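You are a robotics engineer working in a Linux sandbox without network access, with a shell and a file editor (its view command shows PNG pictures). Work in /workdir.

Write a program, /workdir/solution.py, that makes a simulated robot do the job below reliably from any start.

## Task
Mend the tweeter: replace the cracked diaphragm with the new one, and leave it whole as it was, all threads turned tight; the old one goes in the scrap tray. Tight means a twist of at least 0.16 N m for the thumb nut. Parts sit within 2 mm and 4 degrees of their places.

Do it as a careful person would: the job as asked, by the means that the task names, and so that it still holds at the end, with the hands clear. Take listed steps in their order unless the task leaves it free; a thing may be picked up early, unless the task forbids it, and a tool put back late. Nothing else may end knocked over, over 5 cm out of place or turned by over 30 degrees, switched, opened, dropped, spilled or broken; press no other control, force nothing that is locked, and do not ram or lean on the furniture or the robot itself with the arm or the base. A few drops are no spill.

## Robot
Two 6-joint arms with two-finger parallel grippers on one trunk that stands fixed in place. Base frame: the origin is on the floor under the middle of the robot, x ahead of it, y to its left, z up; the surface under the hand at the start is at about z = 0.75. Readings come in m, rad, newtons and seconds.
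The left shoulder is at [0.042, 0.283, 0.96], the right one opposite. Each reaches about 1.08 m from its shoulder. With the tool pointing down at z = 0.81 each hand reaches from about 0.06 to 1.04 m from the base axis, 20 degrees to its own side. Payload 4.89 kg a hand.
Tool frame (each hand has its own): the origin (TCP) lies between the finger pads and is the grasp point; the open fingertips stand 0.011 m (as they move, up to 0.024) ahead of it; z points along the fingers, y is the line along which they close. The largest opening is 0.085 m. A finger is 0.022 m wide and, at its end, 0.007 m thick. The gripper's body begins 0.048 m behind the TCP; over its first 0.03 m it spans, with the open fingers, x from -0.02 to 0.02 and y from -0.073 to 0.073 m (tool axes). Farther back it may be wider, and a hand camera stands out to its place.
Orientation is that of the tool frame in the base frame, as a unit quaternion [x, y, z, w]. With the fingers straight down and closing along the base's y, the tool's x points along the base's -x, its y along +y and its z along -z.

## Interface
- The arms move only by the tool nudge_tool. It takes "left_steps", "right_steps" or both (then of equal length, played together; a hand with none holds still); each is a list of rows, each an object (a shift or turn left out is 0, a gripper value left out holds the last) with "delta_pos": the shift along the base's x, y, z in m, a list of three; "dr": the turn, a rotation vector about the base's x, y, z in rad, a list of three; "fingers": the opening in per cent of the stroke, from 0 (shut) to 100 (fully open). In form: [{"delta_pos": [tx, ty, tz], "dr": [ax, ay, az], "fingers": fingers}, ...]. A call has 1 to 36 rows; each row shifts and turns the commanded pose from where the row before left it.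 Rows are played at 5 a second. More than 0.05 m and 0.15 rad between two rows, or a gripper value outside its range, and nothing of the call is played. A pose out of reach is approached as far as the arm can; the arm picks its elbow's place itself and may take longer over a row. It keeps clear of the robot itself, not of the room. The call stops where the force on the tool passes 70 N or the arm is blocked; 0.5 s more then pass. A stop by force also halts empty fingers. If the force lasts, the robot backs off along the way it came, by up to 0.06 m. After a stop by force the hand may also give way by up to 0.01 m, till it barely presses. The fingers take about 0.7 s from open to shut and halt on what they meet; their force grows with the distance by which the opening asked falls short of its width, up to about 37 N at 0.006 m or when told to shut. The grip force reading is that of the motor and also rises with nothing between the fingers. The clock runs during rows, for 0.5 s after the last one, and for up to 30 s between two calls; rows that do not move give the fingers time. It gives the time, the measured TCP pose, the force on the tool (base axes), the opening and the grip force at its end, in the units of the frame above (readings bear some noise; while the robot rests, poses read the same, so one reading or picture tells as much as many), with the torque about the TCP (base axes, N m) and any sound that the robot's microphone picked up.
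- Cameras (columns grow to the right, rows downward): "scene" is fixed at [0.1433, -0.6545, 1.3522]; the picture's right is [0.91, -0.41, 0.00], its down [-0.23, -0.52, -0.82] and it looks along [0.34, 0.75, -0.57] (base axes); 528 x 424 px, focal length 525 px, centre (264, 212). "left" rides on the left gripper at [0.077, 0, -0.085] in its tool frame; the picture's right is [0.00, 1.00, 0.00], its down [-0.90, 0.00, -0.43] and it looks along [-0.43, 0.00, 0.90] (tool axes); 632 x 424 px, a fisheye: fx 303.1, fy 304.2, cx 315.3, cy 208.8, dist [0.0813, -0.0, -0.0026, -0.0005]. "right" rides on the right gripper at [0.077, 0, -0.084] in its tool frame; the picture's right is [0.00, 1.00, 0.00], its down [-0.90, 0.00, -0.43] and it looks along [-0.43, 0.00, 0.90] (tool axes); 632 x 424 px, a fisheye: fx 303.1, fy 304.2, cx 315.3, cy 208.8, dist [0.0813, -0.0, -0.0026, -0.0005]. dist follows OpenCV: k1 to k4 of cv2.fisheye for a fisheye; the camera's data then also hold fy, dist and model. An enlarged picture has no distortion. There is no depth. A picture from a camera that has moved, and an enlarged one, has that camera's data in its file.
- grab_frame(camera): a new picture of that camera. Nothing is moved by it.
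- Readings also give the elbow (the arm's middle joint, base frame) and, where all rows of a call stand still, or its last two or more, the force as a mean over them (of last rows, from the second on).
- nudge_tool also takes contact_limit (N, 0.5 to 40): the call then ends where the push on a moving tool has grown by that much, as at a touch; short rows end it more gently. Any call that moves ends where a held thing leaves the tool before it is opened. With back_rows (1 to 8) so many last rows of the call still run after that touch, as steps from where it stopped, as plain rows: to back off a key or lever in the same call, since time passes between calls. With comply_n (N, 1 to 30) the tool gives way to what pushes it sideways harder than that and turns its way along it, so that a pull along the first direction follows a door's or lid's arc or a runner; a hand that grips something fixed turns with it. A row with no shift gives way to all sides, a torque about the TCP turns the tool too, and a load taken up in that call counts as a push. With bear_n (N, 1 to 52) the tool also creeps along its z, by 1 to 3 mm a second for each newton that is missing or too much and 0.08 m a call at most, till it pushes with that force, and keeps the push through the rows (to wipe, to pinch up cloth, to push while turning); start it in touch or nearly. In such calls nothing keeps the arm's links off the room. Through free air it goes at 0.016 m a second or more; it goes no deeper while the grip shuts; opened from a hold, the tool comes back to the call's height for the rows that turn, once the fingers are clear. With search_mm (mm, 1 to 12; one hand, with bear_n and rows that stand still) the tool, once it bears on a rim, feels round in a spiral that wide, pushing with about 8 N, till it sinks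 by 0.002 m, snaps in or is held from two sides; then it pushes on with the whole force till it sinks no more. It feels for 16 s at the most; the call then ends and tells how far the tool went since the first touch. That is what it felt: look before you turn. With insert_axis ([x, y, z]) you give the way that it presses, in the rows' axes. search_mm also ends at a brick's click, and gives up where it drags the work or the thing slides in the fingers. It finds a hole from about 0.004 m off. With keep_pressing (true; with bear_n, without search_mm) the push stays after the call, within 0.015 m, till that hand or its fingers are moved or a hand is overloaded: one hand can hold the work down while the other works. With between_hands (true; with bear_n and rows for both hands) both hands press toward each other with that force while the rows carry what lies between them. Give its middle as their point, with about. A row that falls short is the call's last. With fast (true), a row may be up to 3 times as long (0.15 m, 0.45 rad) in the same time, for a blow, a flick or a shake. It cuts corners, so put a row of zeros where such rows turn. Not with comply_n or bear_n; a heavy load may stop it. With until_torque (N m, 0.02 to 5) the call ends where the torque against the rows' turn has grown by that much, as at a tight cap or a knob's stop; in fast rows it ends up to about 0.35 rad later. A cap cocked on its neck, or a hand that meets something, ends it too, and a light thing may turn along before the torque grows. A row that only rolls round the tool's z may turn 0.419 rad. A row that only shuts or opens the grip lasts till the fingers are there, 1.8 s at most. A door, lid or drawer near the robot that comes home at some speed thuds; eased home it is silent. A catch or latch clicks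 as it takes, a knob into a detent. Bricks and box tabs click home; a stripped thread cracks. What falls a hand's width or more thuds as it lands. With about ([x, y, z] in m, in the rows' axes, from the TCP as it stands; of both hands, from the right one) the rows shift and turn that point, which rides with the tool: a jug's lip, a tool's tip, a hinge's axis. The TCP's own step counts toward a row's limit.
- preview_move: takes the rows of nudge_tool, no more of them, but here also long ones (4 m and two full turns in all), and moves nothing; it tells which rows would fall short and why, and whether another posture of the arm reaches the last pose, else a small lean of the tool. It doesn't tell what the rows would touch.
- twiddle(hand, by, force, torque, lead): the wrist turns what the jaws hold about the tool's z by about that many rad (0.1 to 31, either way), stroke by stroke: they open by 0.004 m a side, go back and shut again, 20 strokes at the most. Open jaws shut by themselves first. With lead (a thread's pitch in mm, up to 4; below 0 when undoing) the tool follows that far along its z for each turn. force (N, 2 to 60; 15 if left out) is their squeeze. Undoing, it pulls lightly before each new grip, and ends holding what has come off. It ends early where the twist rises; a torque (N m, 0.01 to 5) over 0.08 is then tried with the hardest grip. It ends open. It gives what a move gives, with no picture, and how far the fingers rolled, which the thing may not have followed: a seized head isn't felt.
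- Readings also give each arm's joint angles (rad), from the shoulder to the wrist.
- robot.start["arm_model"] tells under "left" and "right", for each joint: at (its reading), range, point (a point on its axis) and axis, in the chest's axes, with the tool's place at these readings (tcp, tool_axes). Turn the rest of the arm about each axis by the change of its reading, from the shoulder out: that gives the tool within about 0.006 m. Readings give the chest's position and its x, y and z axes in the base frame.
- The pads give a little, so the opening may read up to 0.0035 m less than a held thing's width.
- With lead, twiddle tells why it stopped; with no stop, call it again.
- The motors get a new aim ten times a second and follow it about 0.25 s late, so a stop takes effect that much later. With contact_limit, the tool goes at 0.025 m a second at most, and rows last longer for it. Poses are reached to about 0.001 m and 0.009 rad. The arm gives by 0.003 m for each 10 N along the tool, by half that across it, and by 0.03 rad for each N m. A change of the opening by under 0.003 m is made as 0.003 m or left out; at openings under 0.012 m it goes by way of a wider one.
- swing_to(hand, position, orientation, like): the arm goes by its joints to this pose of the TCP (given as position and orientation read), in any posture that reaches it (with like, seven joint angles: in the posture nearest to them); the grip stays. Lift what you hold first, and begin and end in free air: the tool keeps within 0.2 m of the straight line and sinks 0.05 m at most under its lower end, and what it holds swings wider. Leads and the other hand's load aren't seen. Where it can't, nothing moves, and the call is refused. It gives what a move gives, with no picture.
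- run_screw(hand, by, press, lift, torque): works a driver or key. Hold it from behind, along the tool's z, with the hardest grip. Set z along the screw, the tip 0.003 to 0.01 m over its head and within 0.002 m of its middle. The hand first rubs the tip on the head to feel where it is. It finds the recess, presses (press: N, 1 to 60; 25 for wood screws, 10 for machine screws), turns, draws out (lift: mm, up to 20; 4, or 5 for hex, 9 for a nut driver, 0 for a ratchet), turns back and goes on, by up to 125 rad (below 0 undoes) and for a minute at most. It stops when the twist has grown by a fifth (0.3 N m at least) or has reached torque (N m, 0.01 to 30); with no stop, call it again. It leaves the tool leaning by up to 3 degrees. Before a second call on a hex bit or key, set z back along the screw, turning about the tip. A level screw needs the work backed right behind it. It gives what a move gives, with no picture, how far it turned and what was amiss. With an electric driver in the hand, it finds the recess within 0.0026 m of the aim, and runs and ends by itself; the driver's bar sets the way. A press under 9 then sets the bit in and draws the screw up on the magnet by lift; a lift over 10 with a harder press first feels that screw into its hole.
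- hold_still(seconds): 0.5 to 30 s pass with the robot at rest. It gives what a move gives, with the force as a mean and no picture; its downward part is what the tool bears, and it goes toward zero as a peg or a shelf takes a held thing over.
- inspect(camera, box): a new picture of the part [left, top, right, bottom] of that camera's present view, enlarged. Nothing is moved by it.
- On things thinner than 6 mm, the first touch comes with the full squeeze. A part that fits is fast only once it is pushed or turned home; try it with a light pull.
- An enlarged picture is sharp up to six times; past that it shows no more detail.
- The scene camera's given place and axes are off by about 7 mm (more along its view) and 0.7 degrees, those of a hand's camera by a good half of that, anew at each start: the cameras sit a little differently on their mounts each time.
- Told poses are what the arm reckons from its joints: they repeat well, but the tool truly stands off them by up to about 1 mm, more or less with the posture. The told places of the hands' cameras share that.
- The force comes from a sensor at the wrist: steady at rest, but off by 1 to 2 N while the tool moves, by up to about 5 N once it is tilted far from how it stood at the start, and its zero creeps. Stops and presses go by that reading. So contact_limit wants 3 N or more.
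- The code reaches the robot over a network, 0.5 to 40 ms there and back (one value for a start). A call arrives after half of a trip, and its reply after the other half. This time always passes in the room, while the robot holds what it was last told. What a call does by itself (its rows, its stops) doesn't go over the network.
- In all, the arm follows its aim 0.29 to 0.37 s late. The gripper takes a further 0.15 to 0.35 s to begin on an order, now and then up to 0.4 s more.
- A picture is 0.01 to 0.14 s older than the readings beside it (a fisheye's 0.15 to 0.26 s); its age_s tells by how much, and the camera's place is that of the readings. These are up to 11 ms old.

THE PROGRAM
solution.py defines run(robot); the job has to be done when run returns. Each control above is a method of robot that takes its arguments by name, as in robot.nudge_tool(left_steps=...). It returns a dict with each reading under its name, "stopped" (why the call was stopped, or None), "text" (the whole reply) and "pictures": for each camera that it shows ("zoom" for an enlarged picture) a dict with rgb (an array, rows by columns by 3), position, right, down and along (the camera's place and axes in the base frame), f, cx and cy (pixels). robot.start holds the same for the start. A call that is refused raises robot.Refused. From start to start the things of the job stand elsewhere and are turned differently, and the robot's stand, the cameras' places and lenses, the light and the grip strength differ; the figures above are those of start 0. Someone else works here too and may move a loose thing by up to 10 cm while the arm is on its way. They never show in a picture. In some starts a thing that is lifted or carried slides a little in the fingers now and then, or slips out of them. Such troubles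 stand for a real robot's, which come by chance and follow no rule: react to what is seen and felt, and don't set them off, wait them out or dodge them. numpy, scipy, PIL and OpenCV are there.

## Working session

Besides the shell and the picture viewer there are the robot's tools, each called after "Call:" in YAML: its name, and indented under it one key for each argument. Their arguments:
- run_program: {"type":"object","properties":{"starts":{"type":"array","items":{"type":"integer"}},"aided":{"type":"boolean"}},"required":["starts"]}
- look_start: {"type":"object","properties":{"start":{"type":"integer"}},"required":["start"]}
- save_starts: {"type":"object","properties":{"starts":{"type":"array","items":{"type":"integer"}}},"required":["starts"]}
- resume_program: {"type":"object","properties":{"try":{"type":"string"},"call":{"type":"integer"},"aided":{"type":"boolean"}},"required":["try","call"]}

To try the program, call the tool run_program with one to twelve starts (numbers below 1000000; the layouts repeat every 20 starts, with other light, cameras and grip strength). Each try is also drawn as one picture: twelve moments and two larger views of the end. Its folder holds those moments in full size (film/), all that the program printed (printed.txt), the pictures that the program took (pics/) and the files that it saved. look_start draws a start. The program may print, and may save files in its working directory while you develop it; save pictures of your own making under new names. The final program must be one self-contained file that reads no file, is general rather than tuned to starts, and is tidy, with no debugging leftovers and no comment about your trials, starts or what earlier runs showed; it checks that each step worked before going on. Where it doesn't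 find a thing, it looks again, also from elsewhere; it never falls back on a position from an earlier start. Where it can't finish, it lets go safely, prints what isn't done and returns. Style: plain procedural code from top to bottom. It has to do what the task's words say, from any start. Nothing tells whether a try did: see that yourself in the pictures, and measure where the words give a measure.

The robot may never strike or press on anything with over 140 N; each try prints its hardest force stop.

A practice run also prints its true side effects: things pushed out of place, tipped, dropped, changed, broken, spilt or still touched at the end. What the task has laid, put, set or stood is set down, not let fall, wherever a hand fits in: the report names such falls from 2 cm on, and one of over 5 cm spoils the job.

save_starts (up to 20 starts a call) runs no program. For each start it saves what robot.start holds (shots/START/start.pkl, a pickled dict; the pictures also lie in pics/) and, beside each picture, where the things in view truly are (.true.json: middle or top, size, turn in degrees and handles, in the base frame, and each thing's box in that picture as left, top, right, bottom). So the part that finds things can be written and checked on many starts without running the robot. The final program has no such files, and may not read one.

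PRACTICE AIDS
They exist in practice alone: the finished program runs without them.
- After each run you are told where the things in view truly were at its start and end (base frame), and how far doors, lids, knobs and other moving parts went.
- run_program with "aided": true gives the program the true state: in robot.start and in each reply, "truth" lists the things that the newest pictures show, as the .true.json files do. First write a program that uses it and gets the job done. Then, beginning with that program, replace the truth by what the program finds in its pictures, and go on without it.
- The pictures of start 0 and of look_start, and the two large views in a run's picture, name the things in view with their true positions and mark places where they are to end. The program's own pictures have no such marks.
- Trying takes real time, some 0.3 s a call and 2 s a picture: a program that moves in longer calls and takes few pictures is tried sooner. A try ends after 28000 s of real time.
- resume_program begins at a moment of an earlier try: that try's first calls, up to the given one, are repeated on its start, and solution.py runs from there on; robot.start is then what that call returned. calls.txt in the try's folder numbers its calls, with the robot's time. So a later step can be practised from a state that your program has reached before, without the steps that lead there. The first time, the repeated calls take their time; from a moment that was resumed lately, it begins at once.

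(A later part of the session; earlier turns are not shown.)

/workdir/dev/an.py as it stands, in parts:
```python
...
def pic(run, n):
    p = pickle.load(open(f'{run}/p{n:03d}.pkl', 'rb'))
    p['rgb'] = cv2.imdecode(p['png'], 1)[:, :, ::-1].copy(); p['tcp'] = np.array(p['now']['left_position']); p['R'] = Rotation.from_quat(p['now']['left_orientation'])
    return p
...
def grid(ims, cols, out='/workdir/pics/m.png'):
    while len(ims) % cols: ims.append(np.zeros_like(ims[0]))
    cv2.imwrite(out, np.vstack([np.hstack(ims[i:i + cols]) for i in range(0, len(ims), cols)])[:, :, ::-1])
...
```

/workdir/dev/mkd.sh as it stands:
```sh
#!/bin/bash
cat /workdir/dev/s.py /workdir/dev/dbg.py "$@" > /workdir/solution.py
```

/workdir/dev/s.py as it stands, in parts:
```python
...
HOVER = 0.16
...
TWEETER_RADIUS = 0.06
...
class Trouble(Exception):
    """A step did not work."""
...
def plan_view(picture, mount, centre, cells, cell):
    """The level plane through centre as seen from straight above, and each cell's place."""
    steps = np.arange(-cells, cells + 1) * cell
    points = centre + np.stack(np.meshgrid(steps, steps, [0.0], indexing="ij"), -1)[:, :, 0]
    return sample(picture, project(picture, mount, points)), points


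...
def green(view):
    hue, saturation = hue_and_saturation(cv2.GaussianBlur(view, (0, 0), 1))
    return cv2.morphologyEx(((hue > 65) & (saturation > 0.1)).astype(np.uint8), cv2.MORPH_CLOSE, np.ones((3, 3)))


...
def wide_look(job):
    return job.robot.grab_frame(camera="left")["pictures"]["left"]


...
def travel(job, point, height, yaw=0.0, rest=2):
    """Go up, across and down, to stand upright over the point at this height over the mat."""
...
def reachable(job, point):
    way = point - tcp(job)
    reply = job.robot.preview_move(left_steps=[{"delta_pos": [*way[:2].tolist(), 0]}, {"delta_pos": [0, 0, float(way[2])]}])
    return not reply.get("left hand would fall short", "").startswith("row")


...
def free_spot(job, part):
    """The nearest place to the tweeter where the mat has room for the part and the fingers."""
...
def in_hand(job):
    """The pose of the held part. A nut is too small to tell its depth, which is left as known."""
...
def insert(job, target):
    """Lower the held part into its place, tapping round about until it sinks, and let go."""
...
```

```bash
cd /workdir; sed -n 460,900p dev/s.py; cat dev/dbg.py
```

```text
            return np.r_[np.ravel(errors), mount[:3] / 0.02, mount[3:] / 0.04]

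        result = least_squares(misfit, np.r_[job.mount, 0, 0, 0], loss="soft_l1", x_scale=0.001)
        job.mount, job.tweeter = result.x[:6], job.tweeter + result.x[6:] @ [X, Y, YAW]
    if np.median(np.abs(result.fun)) > 1:
        raise Trouble("the camera's views do not agree")


def find_mat(job):
    for height in (SURVEY, SURVEY - 0.08):
        travel(job, job.tweeter, height)
        view, points = plan_view(wide_look(job), job.mount, job.tweeter[:3], 200, 0.002)
        large = [patch for patch in patches(green(view), points) if cv2.contourArea(patch) > 0.008]
        if large:
            job.mat = cv2.convexHull(np.vstack(large))
            return
    raise Trouble("the mat was not found")


def find_tray(job):
    for vantage, height in [(tcp(job), tcp(job)[2] - job.floor)] + [(vantage, SURVEY) for vantage in VANTAGES[:3]]:
        travel(job, vantage, height)
        view, points = plan_view(wide_look(job), job.mount, np.r_[vantage[:2], job.floor + TRAY_RIM], 200, 0.002)
        for patch in patches(red(view), points):
            centre, sides, _ = cv2.minAreaRect(patch)
            if 0.09 < min(sides) and max(sides) < 0.135 and cv2.contourArea(patch) > 0.7 * np.prod(sides):
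                job.tray, job.tray_rim = np.r_[centre, job.floor + TRAY_FLOOR], patch
                return
    raise Trouble("the scrap tray was not found")


def looks_like(job, kind, pose):
    """The ring hides the lower edge of a pad that sits in it."""
    return "seated pad" if kind == "pad" and on_tweeter(job, pose) else kind


def look_from_above(job, kind, guess, span):
    """The exact place of a thing whose height and rough place are known."""
    for offset, height in (((0, 0), HOVER), ((-0.02, 0.015), HOVER + 0.02), ((0.01, -0.02), HOVER + 0.04)):
        travel(job, guess[:2] + offset, height)
        for _, pose in sightings([close_look(job)], job.mount, looks_like(job, kind, guess), guess, span):
            return pose
    raise Trouble(f"the {kind} is not where it was")


def look_from_both_sides(job, kind, guess, span, heights):
    """Sightings that include a thing's height and lean, starting from each of these heights."""
    pictures = []
    for side in (-0.035, 0.035):
        travel(job, guess[:2] + [0, side], HOVER + 0.01)
        pictures.append(close_look(job))
    found = []
    for height in heights:
        start = np.r_[guess[:2], job.floor + height, 0, 0, guess[5]]
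        free = [Z] if kind == "nut" else [Z, ROLL, PITCH]
        found += sightings(pictures, job.mount, looks_like(job, kind, start), start, span, free)
    return sorted(found, key=lambda sighting: -sighting[0])


def unclaimed(job, part, pose):
    """Whether no other part is known to lie there."""
    return all(apart(other.pose, pose) > 0.01 or abs(other.pose[2] - pose[2]) > 0.006
               for other in job.parts if other is not part and other.pose is not None)


def search(job, part):
    """Find a part that may be anywhere on the tweeter or on the mat."""
    last = job.tweeter if part.pose is None else part.pose
    for vantage, height in [(last, HOVER + 0.05)] + [(job.tweeter[:2] + [0, y], 0.27) for y in (0.12, -0.12, 0)]:
        travel(job, vantage, height)
        guess = np.r_[vantage[:2], job.floor, 0, 0, 0]
        places = [(pose, 0.015, [0]) for _, pose in sightings([wide_look(job)], job.mount, part.kind, guess, 0.35)
                  if cv2.pointPolygonTest(job.mat, pose[:2].tolist(), True) > -0.03 and unclaimed(job, part, pose)]
        tweeter = [(job.tweeter, 0.05, np.arange(0.038, 0.09, 0.0095))]
        for place in tweeter + places if on_tweeter(job, last) else places + tweeter:
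            for quality, pose in look_from_both_sides(job, part.kind, *place):
                if quality > 0.5 and unclaimed(job, part, pose):
                    flat = abs(pose[2] - job.floor) < 0.002 and np.linalg.norm(pose[3:5]) < 0.1
                    part.pose = np.r_[pose[:2], job.floor, 0, 0, pose[5]] if flat else pose
                    return
    raise Trouble(f"the {part.kind} was not found")


def free_spot(job, part):
    """The nearest place to the tweeter where the mat has room for the part and the fingers."""
    for height in (HOVER, HOVER + 0.1):
        travel(job, job.tweeter, height)
        view, points = plan_view(wide_look(job), job.mount, job.tweeter[:3], 170, 0.002)
        distance = np.linalg.norm(points - job.tweeter[:3], axis=2)
        for gap in (0.03, 0.02):
            size = [2 * int((part.radius + room) / 0.002) + 1 for room in (gap, gap / 2)]
            free = cv2.erode(green(view), cv2.getStructuringElement(cv2.MORPH_ELLIPSE, size), borderValue=0) > 0
            free &= distance > TWEETER_RADIUS + part.radius + gap + 0.01
            while free.any():
                spot = points[free][distance[free].argmin()]
                if reachable(job, spot + [-gap, 0, part.grasp]):
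                    return spot
                free &= np.linalg.norm(points - spot, axis=2) > 0.015
    raise Trouble("there is no free place on the mat")


def in_hand(job):
    """The pose of the held part. A nut is too small to tell its depth, which is left as known."""
    kind = "held nut" if job.held.kind == "nut" else job.held.kind
    guess = np.r_[tcp(job) + attitude(job).apply(job.grip), 0, 0, heading(job) + job.twist]
    lean = np.r_[0, 0, 0, attitude(job).apply([0, 1, 0])]
    for _, pose in sightings([close_look(job)], job.mount, kind, guess, 0.012, [lean] if kind == "held nut" else [lean, Z]):
        job.grip = attitude(job).inv().apply(pose[:3] - tcp(job))
        job.twist = pose[5] - heading(job)
        return pose
    raise Trouble("it is not seen between the fingers")


# ---------------------------------------------------------------- handling

def grasp_yaw(job, part):
    """The turn of the hand that leaves the fingers room on both sides of the part."""
    if on_tweeter(job, part.pose):
        return job.tweeter[5]
    if part.kind == "cover":
        return part.pose[5]
    things = [(job.tweeter, TWEETER_RADIUS + 0.02)] + [(point, 0) for point in job.tray_rim[::4]]
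    things += [(other.pose, other.radius) for other in job.parts if other is not part]

    def merit(yaw):
        out = (part.width / 2 + 0.01) * np.array([-np.sin(yaw), np.cos(yaw)])
        room = min(apart(part.pose[:2] + side * out, at) - radius for side in (1, -1) for at, radius in things)
        return min(room, 0.016) - 0.001 * abs(yaw)

    return max(np.linspace(-1.5, 1.5, 13), key=merit)


def reach_for(job, part):
    """Look at the part once more and bring the open fingers down round it."""
    part.pose = look_from_above(job, part.kind, part.pose, 0.012)
    release(job, part)
    travel(job, part.pose, HOVER, grasp_yaw(job, part), rest=0)
    threaded = part.kind == "nut" and on_stud(job, part.pose)
    if threaded:
        roll(job, -WRIST - wrist(job))
    if feel_to(job, part.pose[2] + part.grasp, 0.005, 5):
        raise Trouble("the fingers met something on the way down")
    align(job, part.pose, 0.0004 if on_tweeter(job, part.pose) else 0.0007)
    return threaded


def held_by_thread(job):
    """Try a light pull on the gripped nut, and go back if it holds."""
    height = tcp(job)[2]
    holds = shift(job, 0.008 * UP, step=0.001, contact_limit=5)
    if holds:
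        shift(job, (height - tcp(job)[2]) * UP)
    return holds


def unscrew(job, nut):
    """Undo the nut stroke by stroke; it ends in the fingers, just over its stud."""
    for _ in range(10):
        squeeze(job, nut)
        roll(job, WRIST - wrist(job))
        nut.pose[2] += 2 * WRIST * LEAD
        if nut.pose[2] > job.floor + THREAD_START - 0.0007 and not held_by_thread(job):
            return
        release(job, nut)
        roll(job, -WRIST - wrist(job))
        shift(job, (nut.pose[2] + nut.grasp - tcp(job)[2]) * UP)
    raise Trouble("it does not come off its stud")


def fetch(job, part):
    """Take hold of the part and lift it clear of the tweeter."""
    if reach_for(job, part):
        unscrew(job, part)
        job.grip = part.grasp * UP
    else:
        squeeze(job, part)
        job.grip = attitude(job).inv().apply(part.pose[:3] - tcp(job))
    job.held, job.twist = part, 0.0
    height = tcp(job)[2]
    if on_tweeter(job, part.pose) and feel_to(job, job.floor + CLEAR + part.grasp, 0.005, 12):
        feel_to(job, height, 0.002, 15)
        release(job, part)
        raise Trouble("it is stuck")


def carry(job, point, yaw=0.0):
    travel(job, point, CLEAR + job.grip[2], yaw, rest=0)


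def hold_over(job, target):
    """Look at the held part and hold it level over the target; gives the TCP's goal."""
    shift(job, np.zeros(3), rest=1)
    pose = in_hand(job)
    turn = np.r_[-pose[3:5], 0] if np.linalg.norm(pose[3:5]) > 0.035 else np.zeros(3)
    if job.held.kind == "cover":
        turn[2] = (target[5] - pose[5] + np.pi / 3) % (2 * np.pi / 3) - np.pi / 3
    offset = Rotation.from_rotvec(turn).apply(tcp(job) - pose[:3])
    shift(job, np.r_[target[:2], pose[2]] + offset - tcp(job), turn)
    return target[:3] + offset


def set_down(job, spot):
    """Lower the held part until it stands on the spot, and let go."""
    part = job.held
    target = np.r_[spot, job.tweeter[3:]]
    carry(job, target, target[5] if part.kind == "cover" else 0.0)
    shift(job, (spot[2] + 0.05 + job.grip[2] - tcp(job)[2]) * UP)
    goal = hold_over(job, target)
    if feel_to(job, goal[2] + 0.008, 0.005, 4) or not feel_to(job, goal[2] - 0.006, 0.001, 3):
        raise Trouble("it did not land where it should")
    part.pose = target
    release(job, part)
    rise(job)


def insert(job, target):
    """Lower the held part into its place, tapping round about until it sinks, and let go."""
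    part = job.held
    carry(job, target, target[5] - job.twist if part.kind == "cover" else job.tweeter[5])
    goal = hold_over(job, target)
    if feel_to(job, goal[2] + part.miss + 0.007, 0.004, 4):
        raise Trouble("it met something on the way down")
    for offsets in ([MIDDLE], [MIDDLE], 0.0009 * spokes(4), 0.0017 * spokes(6)):
        goal = hold_over(job, target)
        for offset in offsets:
            align(job, goal + offset)
            if not feel_to(job, goal[2] - 0.006, 0.001, 4):
                raise Trouble("it did not land where it should")
            if tcp(job)[2] < goal[2] + (0.004 if part.kind == "nut" else 0.0018):
                part.pose = target
                return release(job, part)
            if part.kind == "nut":
                job.grip[2] = tcp(job)[2] - job.floor - STUD_TOP
            shift(job, 0.004 * UP, step=0.003)
    raise Trouble("it does not go into its place")


def grip_anew(job, nut):
    """Open, wind the wrist back, follow the nut down and shut again."""
    release(job, nut)
    roll(job, WRIST - wrist(job))
    shift(job, (nut.pose[2] + nut.grasp - tcp(job)[2]) * UP)
    squeeze(job, nut)


def turn_down(job, nut, step):
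    """One stroke of the wrist; tells whether a rising twist ended it."""
    start = wrist(job)
    stopped = roll(job, -WRIST - start, step, until_torque=0.1)
    nut.pose[2] -= (start - wrist(job)) * LEAD
    return stopped


def run_down(job, nut):
    """Turn a nut that sits on the start of its thread until it meets the cover."""
    move(job, nut.pose[:3] + nut.grasp * UP, upright(heading(job)))
    roll(job, WRIST - wrist(job))
    align(job, nut.pose)
    squeeze(job, nut)
    shift(job, -0.001 * UP)
    turn_down(job, nut, 0.41)
    if not held_by_thread(job):
        job.held, job.grip = nut, nut.grasp * UP
        raise Trouble("it did not catch the thread")
    for _ in range(10):
        grip_anew(job, nut)
        near = nut.pose[2] < job.floor + nut.seat + 0.0023
        if turn_down(job, nut, 0.16 if near else 0.41):
            if near:
                return
            raise Trouble("it jams on its thread")
    raise Trouble("it does not run down")


def tighten(job, nut):
    """Turn on in small steps, with the hardest grip, until the wrist at rest reads it tight."""
    release(job, nut)
    roll(job, max(0.0, -wrist(job)))
    slack = job.now["left_wrist_torque"][2]
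    squeeze(job, nut)
    set_fingers(job, 0)
    for _ in range(40):
        roll(job, -0.04)
        if job.now["left_wrist_torque"][2] - slack > TIGHT:
            release(job, nut)
            return rise(job)
    raise Trouble("it does not get tight")


def check_seated(job, part):
    """See that the part sits in its place, at its height and level."""
    target = seat(job, part)
    for _, pose in look_from_both_sides(job, part.kind, target, 0.005, [part.seat])[:1]:
        if np.linalg.norm(pose[:3] - target[:3]) < 0.003 and np.linalg.norm(pose[3:5]) < 0.1:
            return
    raise Trouble("it is not seen sitting in its place")


# ---------------------------------------------------------------- the job

def get_ready(job, spare):
    for hand in ("left", "right"):
        shift(job, max(0.0, job.floor + SURVEY - tcp(job, hand)[2]) * UP, hand=hand)
    move(job, np.array([0.42, -0.48, job.floor + SURVEY]), DOWN, hand="right")
    find_tweeter(job)
    feel_height(job)
    calibrate(job)
    for part in job.parts:
        part.pose = None if part is spare else seat(job, part)
    find_mat(job)
    find_tray(job)
    search(job, spare)


def take_off(job, part):
    if on_tweeter(job, part.pose):
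        spot = free_spot(job, part)
        fetch(job, part)
        set_down(job, spot)


def scrap(job, part):
    fetch(job, part)
    carry(job, job.tray)
    find_tray(job)
    set_down(job, job.tray)
    part.pose = look_from_above(job, part.kind, part.pose, 0.025)


def put_on(job, part):
    if not on_tweeter(job, part.pose):
        job.tweeter = look_from_above(job, "magnet", job.tweeter, 0.02)
    fetch(job, part)
    insert(job, seat(job, part))
    check_seated(job, part)


def screw_on(job, nut):
    stud = np.r_[seat(job, nut)[:2], job.floor, 0, 0, 0]
    if not on_tweeter(job, nut.pose):
        stud = look_from_above(job, "stud", stud, 0.004)
    fetch(job, nut)
    insert(job, stud + THREAD_START * Z)
    run_down(job, nut)
    tighten(job, nut)
    nut.pose[2] = job.floor + nut.seat
    check_seated(job, nut)


def go_over(job, nut):
    reach_for(job, nut)
    tighten(job, nut)


def withdraw(job):
    """Bring the hand up and clear, and set down what it holds."""
    if not job.held:
        set_fingers(job, job.now["left_finger_gap"] + 0.008)
    if tcp(job)[2] < job.floor + HOVER:
        feel_to(job, job.floor + HOVER, 0.005, 15)
    if job.held:
        set_down(job, free_spot(job, job.held))


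def persist(job, what, step, part):
    """Do a step; after any trouble clear the hand, find the part again and start over."""
    for attempt in range(TRIES):
        try:
            if attempt:
                withdraw(job)
            if attempt and step is not get_ready:
                search(job, part)
            return step(job, part)
        except Trouble as why:
            print(f"{what}: {why}")
    raise Trouble(f"could not {what}")


def let_go(job):
    """Leave the work with nothing in the hand and the hand clear."""
    for _ in range(3):
        try:
            return withdraw(job)
        except Trouble as why:
            print(f"let go: {why}")
    part, job.held = job.held, None
    if part:
        feel_to(job, job.floor + part.grasp - 0.005, 0.003, 4)
        release(job, part)
    rise(job)


def run(robot):
    nuts = [SimpleNamespace(kind="nut", at=at, pose=None, **SIZES["nut"]) for at in STUDS]
    cover, pad, ring, cracked, spare = others = [
        SimpleNamespace(kind=kind, at=MIDDLE, pose=None, **SIZES[kind])
        for kind in ("cover", "pad", "ring", "cracked diaphragm", "new diaphragm")]
    job = SimpleNamespace(robot=robot, now=robot.start, mount=np.zeros(6), floor=0.76, held=None, parts=nuts + others)

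    steps = [("find the things", get_ready, spare)]
    steps += [(f"undo nut {n}", take_off, nut) for n, nut in enumerate(nuts, 1)]
    steps += [(f"take off the {part.kind}", take_off, part) for part in (cover, pad, ring)]
    steps += [("scrap the cracked diaphragm", scrap, cracked)]
    steps += [(f"fit the {part.kind}", put_on, part) for part in (spare, ring, pad, cover)]
    steps += [(f"screw on nut {n}", screw_on, nut) for n, nut in enumerate(nuts, 1)]
    steps += [(f"make sure that nut {n} is tight", go_over, nut) for n, nut in enumerate(nuts, 1)]
    try:
        while steps:
            persist(job, *steps[0])
            steps.pop(0)
    except (Trouble, robot.Refused) as why:
        let_go(job)
        print(f"Stopped: {why}. Not done: " + "; ".join(what for what, _, _ in steps))
        return
    rise(job, SURVEY)
    print("The tweeter is mended.")


# ======== debugging wrapper ========
import pickle as _pickle, time as _time, functools as _ft
np.set_printoptions(precision=4, suppress=True, linewidth=200)
_D = SimpleNamespace(n=0, truth=None, job=None, stack=[], log=open('log.txt', 'w'))
_NAME = {'seated pad': 'damping pad', 'nut': 'thumb nut', 'held nut': 'thumb nut', 'cover': 'tweeter cover', 'pad': 'damping pad', 'ring': 'spacer ring', 'magnet': 'tweeter magnet', 'stud': 'tweeter magnet'}
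def _log(*a): print(*a, file=_D.log, flush=True)
class _Proxy:
    def __init__(s, r): s.r = r; s.start = r.start; s.Refused = r.Refused
    def __getattr__(s, name):
        f = getattr(s.r, name)
        def g(**kw):
            out = f(**kw)
            if out.get('truth'): _D.truth = out['truth']
            if name in ('inspect', 'grab_frame'):
                p = list(out['pictures'].values())[0]
                _D.n += 1; p['n'] = _D.n
                q = {k: v for k, v in p.items() if k != 'rgb'}
                j = _D.job
                q.update(truth=out.get('truth'), now={k: v for k, v in j.now.items() if k.startswith(('left', 't')) and k not in ('text', 'truth')}, mount=j.mount, floor=j.floor, held=j.held and j.held.kind, stack=list(_D.stack), png=cv2.imencode('.jpg', p['rgb'][:, :, ::-1], [cv2.IMWRITE_JPEG_QUALITY, 97, cv2.IMWRITE_JPEG_SAMPLING_FACTOR, cv2.IMWRITE_JPEG_SAMPLING_FACTOR_444])[1])
                _pickle.dump(q, open(f'p{_D.n:03d}.pkl', 'wb'))
                _log(f'   pic {_D.n} {name}')
            elif name == 'preview_move': _log('   preview', kw['left_steps'][0]['delta_pos'][:2] + np.array(_D.job.now['left_position'][:2]), out['text'][:90])
            else:
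                rows = kw.get('left_steps') or kw.get('right_steps') or []
                d = np.sum([x.get('delta_pos', [0, 0, 0]) for x in rows] or [[0, 0, 0]], 0); w = np.sum([x.get('dr', [0, 0, 0]) for x in rows] or [[0, 0, 0]], 0)
                fg = [round(x['fingers'] * 0.85, 1) for x in rows if 'fingers' in x]
                ex = [l[:160] for l in out['text'].split('\n') if not l.startswith(('t:', 'left_', 'right_', 'chest', 'left joints', 'right joints')) and l != out['stopped']]
                _log(f"  {'/'.join(_D.stack[-2:]):22s} t={out['t']:.1f} d={(d * 1e3).round(1)} w={w.round(3)} {fg or ''} {[v for k, v in kw.items() if 'steps' not in k] or ''} -> p={np.array(out['left_position'])} q6={out['left_joint angles'][6]} F={out['left_contact_force']} Tz={out['left_wrist_torque'][2]} gap={out['left_finger_gap']} g={out['left_gripper_force']}", ('STOP ' + out['stopped'][:140]) if out['stopped'] else '', ex or '')
            return out
        return g
def _wrap(name, show=False):
    f = globals()[name]
    @_ft.wraps(f)
    def g(job, *a, **k):
        _D.job = job; _D.stack.append(name)
        if show: _log('==', name, [x.kind for x in a], 't', job.now['t'])
        try: return f(job, *a, **k)
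        except Trouble as e:
            if not hasattr(e, 'logged'): _log('TROUBLE in', '/'.join(_D.stack), e); e.logged = 1
            raise
        finally: _D.stack.pop()
    globals()[name] = g
for _n in ('get_ready', 'take_off', 'scrap', 'put_on', 'screw_on', 'go_over'):
    _wrap(_n, True)
for _n in 'find_tweeter feel_height calibrate find_mat look_from_above look_from_both_sides search find_tray free_spot in_hand reach_for unscrew held_by_thread fetch carry hold_over set_down insert run_down grip_anew turn_down tighten check_seated withdraw align squeeze release let_go'.split():
    if _n in globals(): _wrap(_n)
_sightings = sightings
def sightings(pictures, mount, kind, guess, span, free=()):
    picture = pictures[0]
    t0 = _time.process_time()
    out = _sightings(pictures, mount, kind, guess, span, free)
    _pickle.dump(dict(n=picture.get('n'), ns=[p.get('n') for p in pictures], mount=mount, kind=kind, guess=guess, span=span, free=free, out=out, stack=list(_D.stack)), open('sight.pkl', 'ab'))
    ts = [t for t in _D.truth or [] if t['name'] == _NAME.get(kind, kind) and 'centre' in t]
    s = ''
    for q, pose in out[:3]:
        s += f' | q={q:.2f} {pose[:3]} {np.degrees(pose[3:]).round(1)} col={np.round(colours(picture, mount, kind, pose), 2).ravel()}'
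        if ts:
            t = min(ts, key=lambda t: np.linalg.norm(np.array(t['centre']) - pose[:3]))
            s += f" err={((pose[:3] - [*t['centre'][:2], t['foot_top_z'][0]]) * 1e3).round(1)} yaw={t['yaw'] + 90} tilt={t['tilt']}"
    if not out: s = ' NONE truth ' + str([(t['centre'], t['tilt']) for t in ts])
    if 'calibrate' not in _D.stack or not out: _log(f'   see {kind} pic {picture.get("n")} {_time.process_time() - t0:.2f}s', s)
    return out
_run = run
def run(robot):
    _run(_Proxy(robot))
    print('t', _D.job.now['t'], 'floor', round(_D.job.floor, 4), 'mount', _D.job.mount)
```

```bash
cd /workdir; cat dev/an.py; cat dev/sm.py; ls runs | tail -15; ls runs/018_start26 | head -30; grep "TROUBLE\|^==\|preview" runs/016_start26/log.txt | head -80
```

```text
import sys; sys.dont_write_bytecode = True
import pickle, glob, os, cv2, numpy as np
from scipy.spatial.transform import Rotation
np.set_printoptions(precision=2, suppress=True, linewidth=200)
NAME = {'seated pad': 'damping pad', 'nut': 'thumb nut', 'held nut': 'thumb nut', 'cover': 'tweeter cover', 'pad': 'damping pad', 'ring': 'spacer ring', 'magnet': 'tweeter magnet', 'stud': 'tweeter magnet'}
def pic(run, n):
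    p = pickle.load(open(f'{run}/p{n:03d}.pkl', 'rb'))
    p['rgb'] = cv2.imdecode(p['png'], 1)[:, :, ::-1].copy(); p['tcp'] = np.array(p['now']['left_position']); p['R'] = Rotation.from_quat(p['now']['left_orientation'])
    return p
def sights(run):
    out = []
    with open(run + '/sight.pkl', 'rb') as f:
        while True:
            try: out.append(pickle.load(f))
            except EOFError: return out
def true(p, kind, near):
    ts = [t for t in p['truth'] or [] if t['name'] == NAME.get(kind, kind) and 'centre' in t]
    if not ts: return None, None
    t = min(ts, key=lambda t: np.linalg.norm(np.array(t['centre']) - near[:3]))
    return np.array([*t['centre'][:2], t['foot_top_z'][0]]), t
def runs(*pats): return sorted(r for pat in pats for r in glob.glob('/workdir/runs/' + pat) if os.path.exists(r + '/sight.pkl'))
def grid(ims, cols, out='/workdir/pics/m.png'):
    while len(ims) % cols: ims.append(np.zeros_like(ims[0]))
    cv2.imwrite(out, np.vstack([np.hstack(ims[i:i + cols]) for i in range(0, len(ims), cols)])[:, :, ::-1])
def overlay(s, p, mount, kind, pose, size=380, text=''):
    im = p['rgb'].copy()
    pts, found, nn, good = s.edges(p, mount, kind, pose, 4)[:4]
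    uv = s.project(p, mount, s.placed(pose, pts))
    lo, hi = uv.min(0), uv.max(0); mid = (lo + hi) / 2; h = (hi - lo).max() / 2 * 1.25 + 10; k = size / 2 / h
    im = cv2.warpAffine(im, np.array([[k, 0, size / 2 - mid[0] * k], [0, k, size / 2 - mid[1] * k]]), (size, size))
    for u, g, e in zip((uv - mid) * k + size / 2, good, np.abs(np.sum((uv - found) * nn, 1))): cv2.circle(im, tuple(np.round(u * 16).astype(int)), 22, (0, 255, 0) if g and e < 1.3 else (255, 0, 255), -1, cv2.LINE_AA, 4)
    cv2.putText(im, text, (3, 14), 0, 0.45, (255, 255, 0))
    return im
import re,sys,glob,numpy as np
for f in sorted(x for p in sys.argv[1:] for x in glob.glob(f'/workdir/runs/{p}/log.txt')):
    L=open(f).read().split('\n'); out=[]; cur=None; mx=0; taps=[]
    for l in L:
        if l.startswith('=='):
            cur=dict(name=l.split()[1],kind=l.split("'")[1][:5],tz=[],taps=0,turn=0,F=0,q=None); out.append(cur)
        m=re.search(r'q6=(\S+) F=\[(.*?)\] Tz=(\S+)',l)
        if not m or not cur: continue
        F=np.array(m[2].split(','),float); cur['F']=max(cur['F'],np.linalg.norm(F[:2]))
        if '/tighten' in l and '-0.04' in l: cur['tz'].append(float(m[3]))
        if '/insert' in l and '[4]' in l and 'STOP' in l: cur['taps']+=1
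        if 'turn_down' in l: cur['turn']+=cur['q']-float(m[1])
        cur['q']=float(m[1])
    print(f.split('/')[-2],'taps',[c['taps'] for c in out if c['name'] in('put_on','screw_on')],'turn',[round(c['turn'],1) for c in out if c['name']=='screw_on'],'maxF %.1f'%max(c['F'] for c in out))
    print('    tz',[(len(c['tz']),c['tz'][-1]) for c in out if c['tz'] and c['name']=='screw_on'],'again',[c['tz'] for c in out if c['name']=='go_over'])
    for l in L:
        if l.startswith('TROUBLE'): print('   ',l[:110])
013_start42
013_start5
014_start21
015_start21
015_start22
015_start23
015_start24
016_start22
016_start23
016_start25
016_start26
016_start27
016_start28
017_start26
018_start26
calls.txt
film
film.png
pics
printed.txt
solution.py
== get_ready ['new diaphragm'] t 0.0
== take_off ['nut'] t 52.6
   preview [0.2518 0.086 ] every row is in reach
== take_off ['nut'] t 152.5
   preview [0.2518 0.274 ] left hand would fall short: row 2 (row 2: the arm would meet the robot's body; short by 0.
   preview [0.2838 0.288 ] left hand would fall short: row 2 (row 2: the arm would meet the robot's body; short by 0.
   preview [0.2338 0.26  ] left hand would fall short: row 2 (row 2: the arm would meet the robot's body; short by 0.
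   preview [0.2658 0.282 ] left hand would fall short: row 2 (row 2: the arm would meet the robot's body; short by 0.
   preview [0.3118 0.292 ] every row is in reach
== take_off ['nut'] t 252.4
   preview [0.2518 0.274 ] left hand would fall short: row 2 (row 2: the arm would meet the robot's body; short by 0.
   preview [0.2318 0.258 ] left hand would fall short: row 2 (row 2: the arm would meet the robot's body; short by 0.
   preview [0.2658 0.282 ] left hand would fall short: row 2 (row 2: the arm would meet the robot's body; short by 0.
   preview [0.3098 0.068 ] every row is in reach
== take_off ['cover'] t 355.4
   preview [0.2698 0.372 ] left hand would fall short: row 2 (row 2: the arm would meet the robot's body; short by 0.
   preview [0.2818 0.384 ] left hand would fall short: row 2 (row 2: the arm would meet the robot's body; short by 0.
   preview [0.3538 0.388 ] every row is in reach
== take_off ['pad'] t 381.8
   preview [0.2658 0.292 ] left hand would fall short: row 2 (row 2: the arm would meet the robot's body; short by 0.
   preview [0.2498 0.284 ] left hand would fall short: row 2 (row 2: the arm would meet the robot's body; short by 0.
   preview [0.3738 0.284 ] every row is in reach
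== take_off ['ring'] t 410.0
   preview [0.2558 0.292 ] left hand would fall short: row 2 (row 2: the arm would meet the robot's body; short by 0.
   preview [0.2658 0.304 ] left hand would fall short: row 2 (row 2: the arm would meet the robot's body; short by 0.
   preview [0.2498 0.306 ] left hand would fall short: row 2 (row 2: the arm would meet the robot's body; short by 0.
   preview [0.2678 0.32  ] left hand would fall short: row 2 (row 2: the arm would meet the robot's body; short by 0.
   preview [0.2518 0.322 ] left hand would fall short: row 2 (row 2: the arm would meet the robot's body; short by 0.
   preview [0.2738 0.336 ] left hand would fall short: row 2 (row 2: the arm would meet the robot's body; short by 0.
   preview [0.2578 0.336 ] left hand would fall short: row 2 (row 2: the arm would meet the robot's body; short by 0.
   preview [0.2678 0.35  ] left hand would fall short: row 2 (row 2: the arm would meet the robot's body; short by 0.
   preview [0.2458 0.346 ] left hand would fall short: row 1, 2 (row 1: the arm would meet the robot's body; short by
   preview [0.2558 0.36  ] left hand would fall short: row 2 (row 2: the arm would meet the robot's body; short by 0.
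   preview [0.2698 0.366 ] left hand would fall short: row 2 (row 2: the arm would meet the robot's body; short by 0.
   preview [0.2458 0.372 ] left hand would fall short: row 1, 2 (row 1: the arm would meet the robot's body; short by
   preview [0.2598 0.378 ] left hand would fall short: row 2 (row 2: the arm would meet the robot's body; short by 0.
   preview [0.2698 0.39  ] left hand would fall short: row 2 (row 2: the arm would meet the robot's body; short by 0.
   preview [0.2478 0.388 ] left hand would fall short: row 1, 2 (row 1: the arm would meet the robot's body; short by
   preview [0.2578 0.4   ] left hand would fall short: row 2 (row 2: the arm would meet the robot's body; short by 0.
   preview [0.2718 0.406 ] left hand would fall short: row 2 (row 2: the arm would meet the robot's body; short by 0.
   preview [0.2458 0.41  ] left hand would fall short: row 1, 2 (row 1: the arm would meet the robot's body; short by
   preview [0.2598 0.416 ] left hand would fall short: row 1, 2 (row 1: the arm would meet the robot's body; short by
   preview [0.2758 0.422 ] left hand would fall short: row 2 (row 2: the arm would meet the robot's body; short by 0.
   preview [0.2478 0.426 ] left hand would fall short: row 1, 2 (row 1: the arm would meet the robot's body; short by
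   preview [0.2638 0.432 ] left hand would fall short: row 1, 2 (row 1: the arm would meet the robot's body; short by
   preview [0.2778 0.438 ] left hand would fall short: row 2 (row 2: the arm would meet the robot's body; short by 0.
   preview [0.2518 0.442 ] left hand would fall short: row 1, 2 (row 1: the arm would meet the robot's body; short by
   preview [0.2658 0.448 ] left hand would fall short: row 2 (row 2: the arm would meet the robot's body; short by 0.
   preview [0.2818 0.288 ] left hand would fall short: row 2 (row 2: the arm would meet the robot's body; short by 0.
   preview [0.2498 0.27  ] left hand would fall short: row 2 (row 2: the arm would meet the robot's body; short by 0.
   preview [0.2678 0.282 ] left hand would fall short: row 2 (row 2: the arm would meet the robot's body; short by 0.
   preview [0.2518 0.286 ] left hand would fall short: row 2 (row 2: the arm would meet the robot's body; short by 0.
   preview [0.2698 0.298 ] left hand would fall short: row 2 (row 2: the arm would meet the robot's body; short by 0.
   preview [0.2838 0.308 ] left hand would fall short: row 2 (row 2: the arm would meet the robot's body; short by 0.
   preview [0.2538 0.302 ] left hand would fall short: row 2 (row 2: the arm would meet the robot's body; short by 0.
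   preview [0.2698 0.314 ] left hand would fall short: row 2 (row 2: the arm would meet the robot's body; short by 0.
   preview [0.2858 0.324 ] left hand would fall short: row 2 (row 2: the arm would meet the robot's body; short by 0.
   preview [0.2538 0.318 ] left hand would fall short: row 2 (row 2: the arm would meet the robot's body; short by 0.
   preview [0.2718 0.33  ] left hand would fall short: row 2 (row 2: the arm would meet the robot's body; short by 0.
   preview [0.2918 0.338 ] left hand would fall short: row 2 (row 2: the arm would meet the robot's body; short by 0.
   preview [0.2558 0.334 ] left hand would fall short: row 2 (row 2: the arm would meet the robot's body; short by 0.
   preview [0.2778 0.344 ] left hand would fall short: row 2 (row 2: the arm would meet the robot's body; short by 0.
   preview [0.2898 0.354 ] left hand would fall short: row 2 (row 2: the arm would meet the robot's body; short by 0.
   preview [0.2618 0.348 ] left hand would fall short: row 2 (row 2: the arm would meet the robot's body; short by 0.
   preview [0.2758 0.36  ] left hand would fall short: row 2 (row 2: the arm would meet the robot's body; short by 0.
   preview [0.2498 0.358 ] left hand would fall short: row 1, 2 (row 1: the arm would meet the robot's body; short by
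   preview [0.2858 0.372 ] left hand would fall short: row 2 (row 2: the arm would meet the robot's body; short by 0.
   preview [0.2618 0.368 ] left hand would fall short: row 2 (row 2: the arm would meet the robot's body; short by 0.
   preview [0.2718 0.38  ] left hand would fall short: row 2 (row 2: the arm would meet the robot's body; short by 0.
   preview [0.2498 0.378 ] left hand would fall short: row 1, 2 (row 1: the arm would meet the robot's body; short by
   preview [0.2858 0.39  ] left hand would fall short: row 2 (row 2: the arm would meet the robot's body; short by 0.
   preview [0.2598 0.39  ] left hand would fall short: row 2 (row 2: the arm would meet the robot's body; short by 0.
   preview [0.2738 0.4   ] left hand would fall short: row 2 (row 2: the arm would meet the robot's body; short by 0.
   preview [0.2878 0.406 ] left hand would fall short: row 2 (row 2: the arm would meet the robot's body; short by 0.
   preview [0.2498 0.402 ] left hand would fall short: row 1, 2 (row 1: the arm would meet the robot's body; short by
   preview [0.2638 0.412 ] left hand would fall short: row 2 (row 2: the arm would meet the robot's body; short by 0.
   preview [0.2778 0.418 ] left hand would fall short: row 2 (row 2: the arm would meet the robot's body; short by 0.
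   preview [0.2918 0.424 ] left hand would fall short: row 2 (row 2: the arm would meet the robot's body; short by 0.
   preview [0.2498 0.418 ] left hand would fall short: row 1, 2 (row 1: the arm would meet the robot's body; short by
   preview [0.2658 0.428 ] left hand would fall short: row 1, 2 (row 1: the arm would meet the robot's body; short by
```

```bash
cd /workdir; cat > dev/t20.py <<'EOF'
import sys; sys.path.insert(0,'/workdir/dev')
from an import *
import s
run='/workdir/runs/016_start26'
ims=[]
for f in sorted(glob.glob(run+'/p[0-9]*.pkl')):
    n=int(f[-7:-4]); p=pic(run,n)
    if p['stack'] and p['stack'][-1] in('free_spot',):
        print(n,p['stack'],p['tcp'])
        last=p
        ims.append(p)
out=[]
for p in [ims[0],ims[5],ims[6]]:
    v,pts=s.plan_view(p,p['mount'],np.array([0.342,0.18,p['floor']]),170,0.002)
    g=s.green(v)
    v=v.astype(np.uint8); 
    out+= [v[::-1,::-1].copy()]
for p in [ims[0],ims[5],ims[6]]:
    v,pts=s.plan_view(p,p['mount'],np.array([0.342,0.18,p['floor']]),170,0.002)
    g=s.green(v)
    out+= [np.repeat(g[::-1,::-1,None]*255,3,2).astype(np.uint8)]
grid(out,3)
EOF
python3 dev/t20.py
```

```text
12 ['take_off', 'free_spot'] [0.34 0.18 0.92]
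15 ['take_off', 'free_spot'] [0.34 0.18 0.92]
18 ['take_off', 'free_spot'] [0.34 0.18 0.92]
21 ['take_off', 'free_spot'] [0.34 0.18 0.92]
24 ['take_off', 'free_spot'] [0.34 0.18 0.92]
27 ['take_off', 'free_spot'] [0.34 0.18 0.92]
28 ['take_off', 'free_spot'] [0.34 0.18 1.02]
32 ['take_off', 'free_spot'] [0.34 0.18 0.92]
33 ['take_off', 'free_spot'] [0.34 0.18 1.02]
37 ['take_off', 'free_spot'] [0.34 0.18 0.92]
38 ['take_off', 'free_spot'] [0.34 0.18 1.02]
42 ['take_off', 'free_spot'] [0.34 0.18 0.92]
43 ['take_off', 'free_spot'] [0.34 0.18 1.02]
47 ['take_off', 'free_spot'] [0.34 0.18 0.92]
48 ['take_off', 'free_spot'] [0.34 0.18 1.02]
52 ['take_off', 'free_spot'] [0.34 0.18 0.92]
53 ['take_off', 'free_spot'] [0.34 0.18 1.02]
```

View /workdir/pics/m.png

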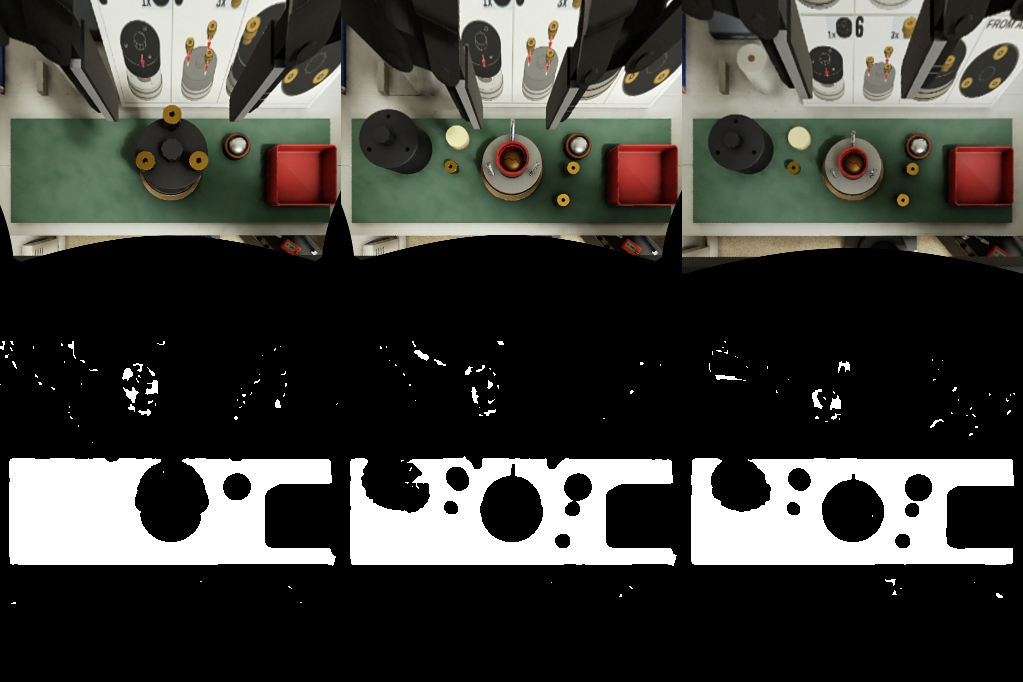

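```bash
cd /workdir; python3 - <<'EOF'
s=open('dev/s.py').read()
a=s.index('def free_spot('); b=s.index('def in_hand(')
new='''def free_spot(job, part):
    """A place where the mat has room for the part and the fingers; nuts keep to the tray's side."""
    aim = (job.tweeter[:3] + job.tray) / 2 if part.kind == "nut" else job.tweeter[:3]
    things = [(job.tweeter, TWEETER_RADIUS + 0.01)]
    things += [(other.pose, other.radius) for other in job.parts if other is not part]
    for side, gap in ((0, 0.03), (0, 0.02), (0.12, 0.015), (-0.12, 0.015)):
        travel(job, job.tweeter[:2] + [0, side], HOVER + 0.06)
        view, points = plan_view(wide_look(job), job.mount, job.tweeter[:3], 170, 0.002)
        size = [2 * int((part.radius + room) / 0.002) + 1 for room in (gap, gap / 2)]
        free = cv2.erode(green(view), cv2.getStructuringElement(cv2.MORPH_ELLIPSE, size), borderValue=0) > 0
        for at, radius in things:
            free &= np.linalg.norm(points[..., :2] - at[:2], axis=2) > radius + part.radius + gap
        while free.any():
            spot = points[free][np.linalg.norm(points[free] - aim, axis=1).argmin()]
            if reachable(job, spot + [0.01 - gap, 0, part.grasp]):
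                return spot
            free &= np.linalg.norm(points - spot, axis=2) > 0.015
    raise Trouble("there is no free place on the mat")


'''
open('dev/s.py','w').write(s[:a]+new+s[b:])
EOF
bash dev/mkd.sh
```

```text
(no output)
```

Call:
run_program:
  starts: [26,35,29,30,31,32,33,34,36,37,38,40]
  aided: true

```text
start 26: the program ran to its end; ended at 1164 s after 774 calls; force stops 0; side effects: none; picture: runs/019_start26/film.png
truly, at the start (base frame, m): new diaphragm middle [0.387, 0.052, 0.768], turned -90.0 degrees; tweeter cover middle [0.342, 0.18, 0.822], turned -90.0 degrees; thumb nut middle [0.379, 0.18, 0.846], turned -90.0 degrees; thumb nut middle [0.324, 0.212, 0.846], turned -90.0 degrees; thumb nut middle [0.324, 0.148, 0.846], turned -90.0 degrees; scrap tray top [0.327, -0.065, 0.764], turned -90.0 degrees; paper roll middle [0.525, 0.355, 0.778], turned 180.0 degrees; tweeter leaflet middle [0.551, 0.088, 0.881], turned -90.0 degrees; staple strip middle [0.53, 0.44, 0.755], turned -90.0 degrees; pencil middle [0.59, 0.525, 0.753], turned -90.0 degrees; pencil middle [0.59, 0.549, 0.753], turned -90.0 degrees; pencil middle [0.59, 0.573, 0.753], turned -90.0 degrees; pencil middle [0.59, 0.597, 0.753], turned -90.0 degrees; heavy stapler lever middle [0.787, 0.385, 0.954], turned to -0.0 degrees (shut 0.0, open 32.0); label cassette middle [0.57, 0.67, 0.774], turned -90.0 degrees; tweeter magnet middle [0.342, 0.18, 0.804], turned -90.0 degrees
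truly, at the end (base frame, m): new diaphragm middle [0.342, 0.18, 0.806], turned -92.0 degrees; damping pad middle [0.34, 0.18, 0.824], turned -91.0 degrees; tweeter cover middle [0.341, 0.18, 0.822], turned -91.0 degrees; thumb nut middle [0.378, 0.18, 0.846], turned 177.0 degrees; thumb nut middle [0.323, 0.213, 0.846], turned 162.0 degrees; thumb nut middle [0.322, 0.148, 0.846], turned 177.0 degrees; cracked diaphragm middle [0.32, -0.065, 0.772], turned -90.0 degrees; scrap tray top [0.327, -0.065, 0.764], turned -90.0 degrees; tweeter magnet middle [0.341, 0.18, 0.804], turned -91.0 degrees; repair work board middle [0.342, 0.18, 0.758], turned -90.0 degrees; tweeter leaflet middle [0.551, 0.088, 0.881], turned -90.0 degrees; wad of receipts middle [0.38, -0.62, 0.754], turned -76.0 degrees; scrap tray middle [0.327, -0.065, 0.772], turned -90.0 degrees; tax form middle [0.285, -0.67, 0.756], its own corners [[0.121, -0.61, 0.735], [0.186, -0.816, 0.751], [0.451, -0.73, 0.758], [0.384, -0.524, 0.758]], 100% lying open; letter middle [0.568, -0.3, 0.752], turned -178.0 degrees; letter middle [0.568, -0.3, 0.751], turned 180.0 degrees
truly, parts that move: heavy stapler lever turns from 0 (shut) to 32 (open) degrees: -0 at the start, -0 to -0 on the way, -0 at the end; hole punch chad tray slides from 0 (shut) to 120 (open) mm: 0 at the start, 0 to 0 on the way, 0 at the end
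take off the ring: it slipped out of the fingers
The tweeter is mended.
t 1164.2 floor 0.7597 mount [ 0.0038  0.0006  0.0039  0.005   0.0041 -0.0039]

start 35: the program ran to its end; ended at 1161 s after 850 calls; force stops 0; side effects: none; picture: runs/019_start35/film.png
truly, at the start (base frame, m): new diaphragm middle [0.387, 0.052, 0.768], turned -90.0 degrees; tweeter cover middle [0.342, 0.18, 0.822], turned -90.0 degrees; thumb nut middle [0.379, 0.18, 0.846], turned -90.0 degrees; thumb nut middle [0.324, 0.212, 0.846], turned -90.0 degrees; thumb nut middle [0.324, 0.148, 0.846], turned -90.0 degrees; scrap tray top [0.327, -0.065, 0.764], turned -90.0 degrees; heavy stapler lever middle [0.787, 0.385, 0.954], turned to -0.0 degrees (shut 0.0, open 32.0); tweeter leaflet middle [0.55, 0.09, 0.881], turned -90.0 degrees; paper roll middle [0.525, 0.355, 0.778], turned 180.0 degrees; adding machine six key middle [0.733, -0.079, 0.793], slid to -0.0 (shut 0.0, open 0.003); adding machine minus key middle [0.733, -0.107, 0.793], slid to -0.0 (shut 0.0, open 0.003); adding machine five key middle [0.733, -0.051, 0.793], slid to -0.0 (shut 0.0, open 0.003); staple strip middle [0.53, 0.44, 0.755], turned -90.0 degrees; adding machine four key middle [0.733, -0.023, 0.793], slid to -0.0 (shut 0.0, open 0.003); adding machine nine key middle [0.761, -0.079, 0.799], slid to -0.0 (shut 0.0, open 0.003); adding machine clear key middle [0.761, -0.107, 0.799], slid to -0.0 (shut 0.0, open 0.003)
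truly, at the end (base frame, m): new diaphragm middle [0.343, 0.18, 0.806], turned -91.0 degrees; spacer ring middle [0.342, 0.18, 0.815], turned -90.0 degrees; damping pad middle [0.342, 0.181, 0.824], turned -90.0 degrees; tweeter cover middle [0.343, 0.18, 0.822], turned -91.0 degrees; thumb nut middle [0.38, 0.179, 0.846], turned -141.0 degrees; thumb nut middle [0.324, 0.212, 0.846], turned -162.0 degrees; thumb nut middle [0.324, 0.148, 0.846], turned -160.0 degrees; cracked diaphragm middle [0.322, -0.065, 0.772], turned -89.0 degrees; scrap tray top [0.327, -0.065, 0.764], turned -90.0 degrees; tweeter magnet middle [0.343, 0.18, 0.804], turned -91.0 degrees; tweeter leaflet middle [0.55, 0.09, 0.881], turned -90.0 degrees; repair work board middle [0.342, 0.18, 0.758], turned -90.0 degrees; wad of receipts middle [0.38, -0.62, 0.754], turned -76.0 degrees; scrap tray middle [0.327, -0.065, 0.772], turned -90.0 degrees; tax form middle [0.285, -0.67, 0.756], its own corners [[0.121, -0.61, 0.735], [0.186, -0.816, 0.751], [0.451, -0.73, 0.758], [0.384, -0.524, 0.758]], 100% lying open; letter middle [0.568, -0.3, 0.752], turned -178.0 degrees
truly, parts that move: heavy stapler lever turns from 0 (shut) to 32 (open) degrees: -0 at the start, -0 to -0 on the way, -0 at the end; adding machine six key slides from 0 (shut) to 3 (open) mm: -0 at the start, -0 to -0 on the way, -0 at the end; adding machine minus key slides from 0 (shut) to 3 (open) mm: -0 at the start, -0 to -0 on the way, -0 at the end; adding machine five key slides from 0 (shut) to 3 (open) mm: -0 at the start, -0 to -0 on the way, -0 at the end; adding machine four key slides from 0 (shut) to 3 (open) mm: -0 at the start, -0 to -0 on the way, -0 at the end; adding machine nine key slides from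 0 (shut) to 3 (open) mm: -0 at the start, -0 to -0 on the way, -0 at the end; adding machine clear key slides from 0 (shut) to 3 (open) mm: -0 at the start, -0 to -0 on the way, -0 at the end; adding machine eight key slides from 0 (shut) to 3 (open) mm: -0 at the start, -0 to -0 on the way, -0 at the end
fit the pad: it is not seen sitting in its place
The tweeter is mended.
t 1160.8 floor 0.7597 mount [ 0.0009 -0.003  -0.0104  0.0003  0.0021  0.0021]

start 29: the program ran to its end; ended at 1183 s after 757 calls; force stops 0; side effects: none; picture: runs/019_start29/film.png
truly, at the start (base frame, m): new diaphragm middle [0.387, 0.002, 0.768], turned -90.0 degrees; tweeter cover middle [0.342, 0.13, 0.822], turned -90.0 degrees; thumb nut middle [0.379, 0.13, 0.846], turned -90.0 degrees; thumb nut middle [0.324, 0.162, 0.846], turned -90.0 degrees; thumb nut middle [0.324, 0.098, 0.846], turned -90.0 degrees; scrap tray top [0.327, -0.115, 0.764], turned -90.0 degrees; tweeter leaflet middle [0.545, 0.026, 0.881], turned -90.0 degrees; adding machine zero key middle [0.679, -0.101, 0.781], slid to -0.0 (shut 0.0, open 0.003); adding machine total key middle [0.679, -0.129, 0.781], slid to -0.0 (shut 0.0, open 0.003); paper roll middle [0.525, 0.305, 0.778], turned 180.0 degrees; heavy stapler lever middle [0.787, 0.335, 0.954], turned to -0.0 degrees (shut 0.0, open 32.0); adding machine two key middle [0.706, -0.101, 0.787], slid to -0.0 (shut 0.0, open 0.003); adding machine one key middle [0.706, -0.073, 0.787], slid to -0.0 (shut 0.0, open 0.003); staple strip middle [0.53, 0.39, 0.755], turned -90.0 degrees; adding machine four key middle [0.733, -0.073, 0.793], slid to -0.0 (shut 0.0, open 0.003); pencil middle [0.59, 0.475, 0.753], turned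 -90.0 degrees
truly, at the end (base frame, m): new diaphragm middle [0.343, 0.13, 0.806], turned -67.0 degrees; spacer ring middle [0.343, 0.129, 0.815], turned -91.0 degrees; damping pad middle [0.342, 0.13, 0.824], turned -105.0 degrees; tweeter cover middle [0.343, 0.13, 0.822], turned -91.0 degrees; thumb nut middle [0.38, 0.129, 0.846], turned 160.0 degrees; thumb nut middle [0.324, 0.162, 0.846], turned -180.0 degrees; thumb nut middle [0.324, 0.098, 0.846], turned 175.0 degrees; cracked diaphragm middle [0.321, -0.114, 0.772], turned -90.0 degrees; scrap tray top [0.327, -0.115, 0.764], turned -90.0 degrees; tweeter magnet middle [0.343, 0.13, 0.804], turned -91.0 degrees; tweeter leaflet middle [0.545, 0.026, 0.881], turned -90.0 degrees; repair work board middle [0.342, 0.13, 0.758], turned -90.0 degrees; scrap tray middle [0.327, -0.115, 0.772], turned -90.0 degrees; wad of receipts middle [0.38, -0.67, 0.754], turned -76.0 degrees; letter middle [0.568, -0.35, 0.752], turned -178.0 degrees; letter middle [0.568, -0.35, 0.751], turned 180.0 degrees
truly, parts that move: adding machine zero key slides from 0 (shut) to 3 (open) mm: -0 at the start, -0 to -0 on the way, -0 at the end; adding machine total key slides from 0 (shut) to 3 (open) mm: -0 at the start, -0 to -0 on the way, -0 at the end; heavy stapler lever turns from 0 (shut) to 32 (open) degrees: -0 at the start, -0 to -0 on the way, -0 at the end; adding machine two key slides from 0 (shut) to 3 (open) mm: -0 at the start, -0 to -0 on the way, -0 at the end; adding machine one key slides from 0 (shut) to 3 (open) mm: -0 at the start, -0 to -0 on the way, -0 at the end; adding machine four key slides from 0 (shut) to 3 (open) mm: -0 at the start, -0 to -0 on the way, -0 at the end
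fit the new diaphragm: the fingers met something on the way down
The tweeter is mended.
t 1183.0 floor 0.7599 mount [ 0.003   0.0006 -0.0061 -0.0067  0.0033 -0.0039]

start 30: the program ran to its end; ended at 1110 s after 754 calls; force stops 0; side effects: none; picture: runs/019_start30/film.png
truly, at the start (base frame, m): new diaphragm middle [0.387, 0.002, 0.768], turned -90.0 degrees; tweeter cover middle [0.342, 0.13, 0.822], turned -90.0 degrees; thumb nut middle [0.379, 0.13, 0.846], turned -90.0 degrees; thumb nut middle [0.324, 0.162, 0.846], turned -90.0 degrees; thumb nut middle [0.324, 0.098, 0.846], turned -90.0 degrees; scrap tray top [0.327, -0.115, 0.764], turned -90.0 degrees; tweeter leaflet middle [0.56, 0.037, 0.881], turned -90.0 degrees; paper roll middle [0.525, 0.305, 0.778], turned 180.0 degrees; heavy stapler lever middle [0.787, 0.335, 0.954], turned to -0.0 degrees (shut 0.0, open 32.0); staple strip middle [0.53, 0.39, 0.755], turned -90.0 degrees; adding machine seven key middle [0.761, -0.073, 0.799], slid to -0.0 (shut 0.0, open 0.003); adding machine eight key middle [0.761, -0.101, 0.799], slid to -0.0 (shut 0.0, open 0.003); adding machine nine key middle [0.761, -0.129, 0.799], slid to -0.0 (shut 0.0, open 0.003); adding machine clear key middle [0.761, -0.157, 0.799], slid to -0.0 (shut 0.0, open 0.003); tweeter magnet middle [0.342, 0.13, 0.804], turned -90.0 degrees; hole punch lever middle [0.829, 0.114, 0.929], turned to -0.0 degrees (shut 0.0, open 34.0)
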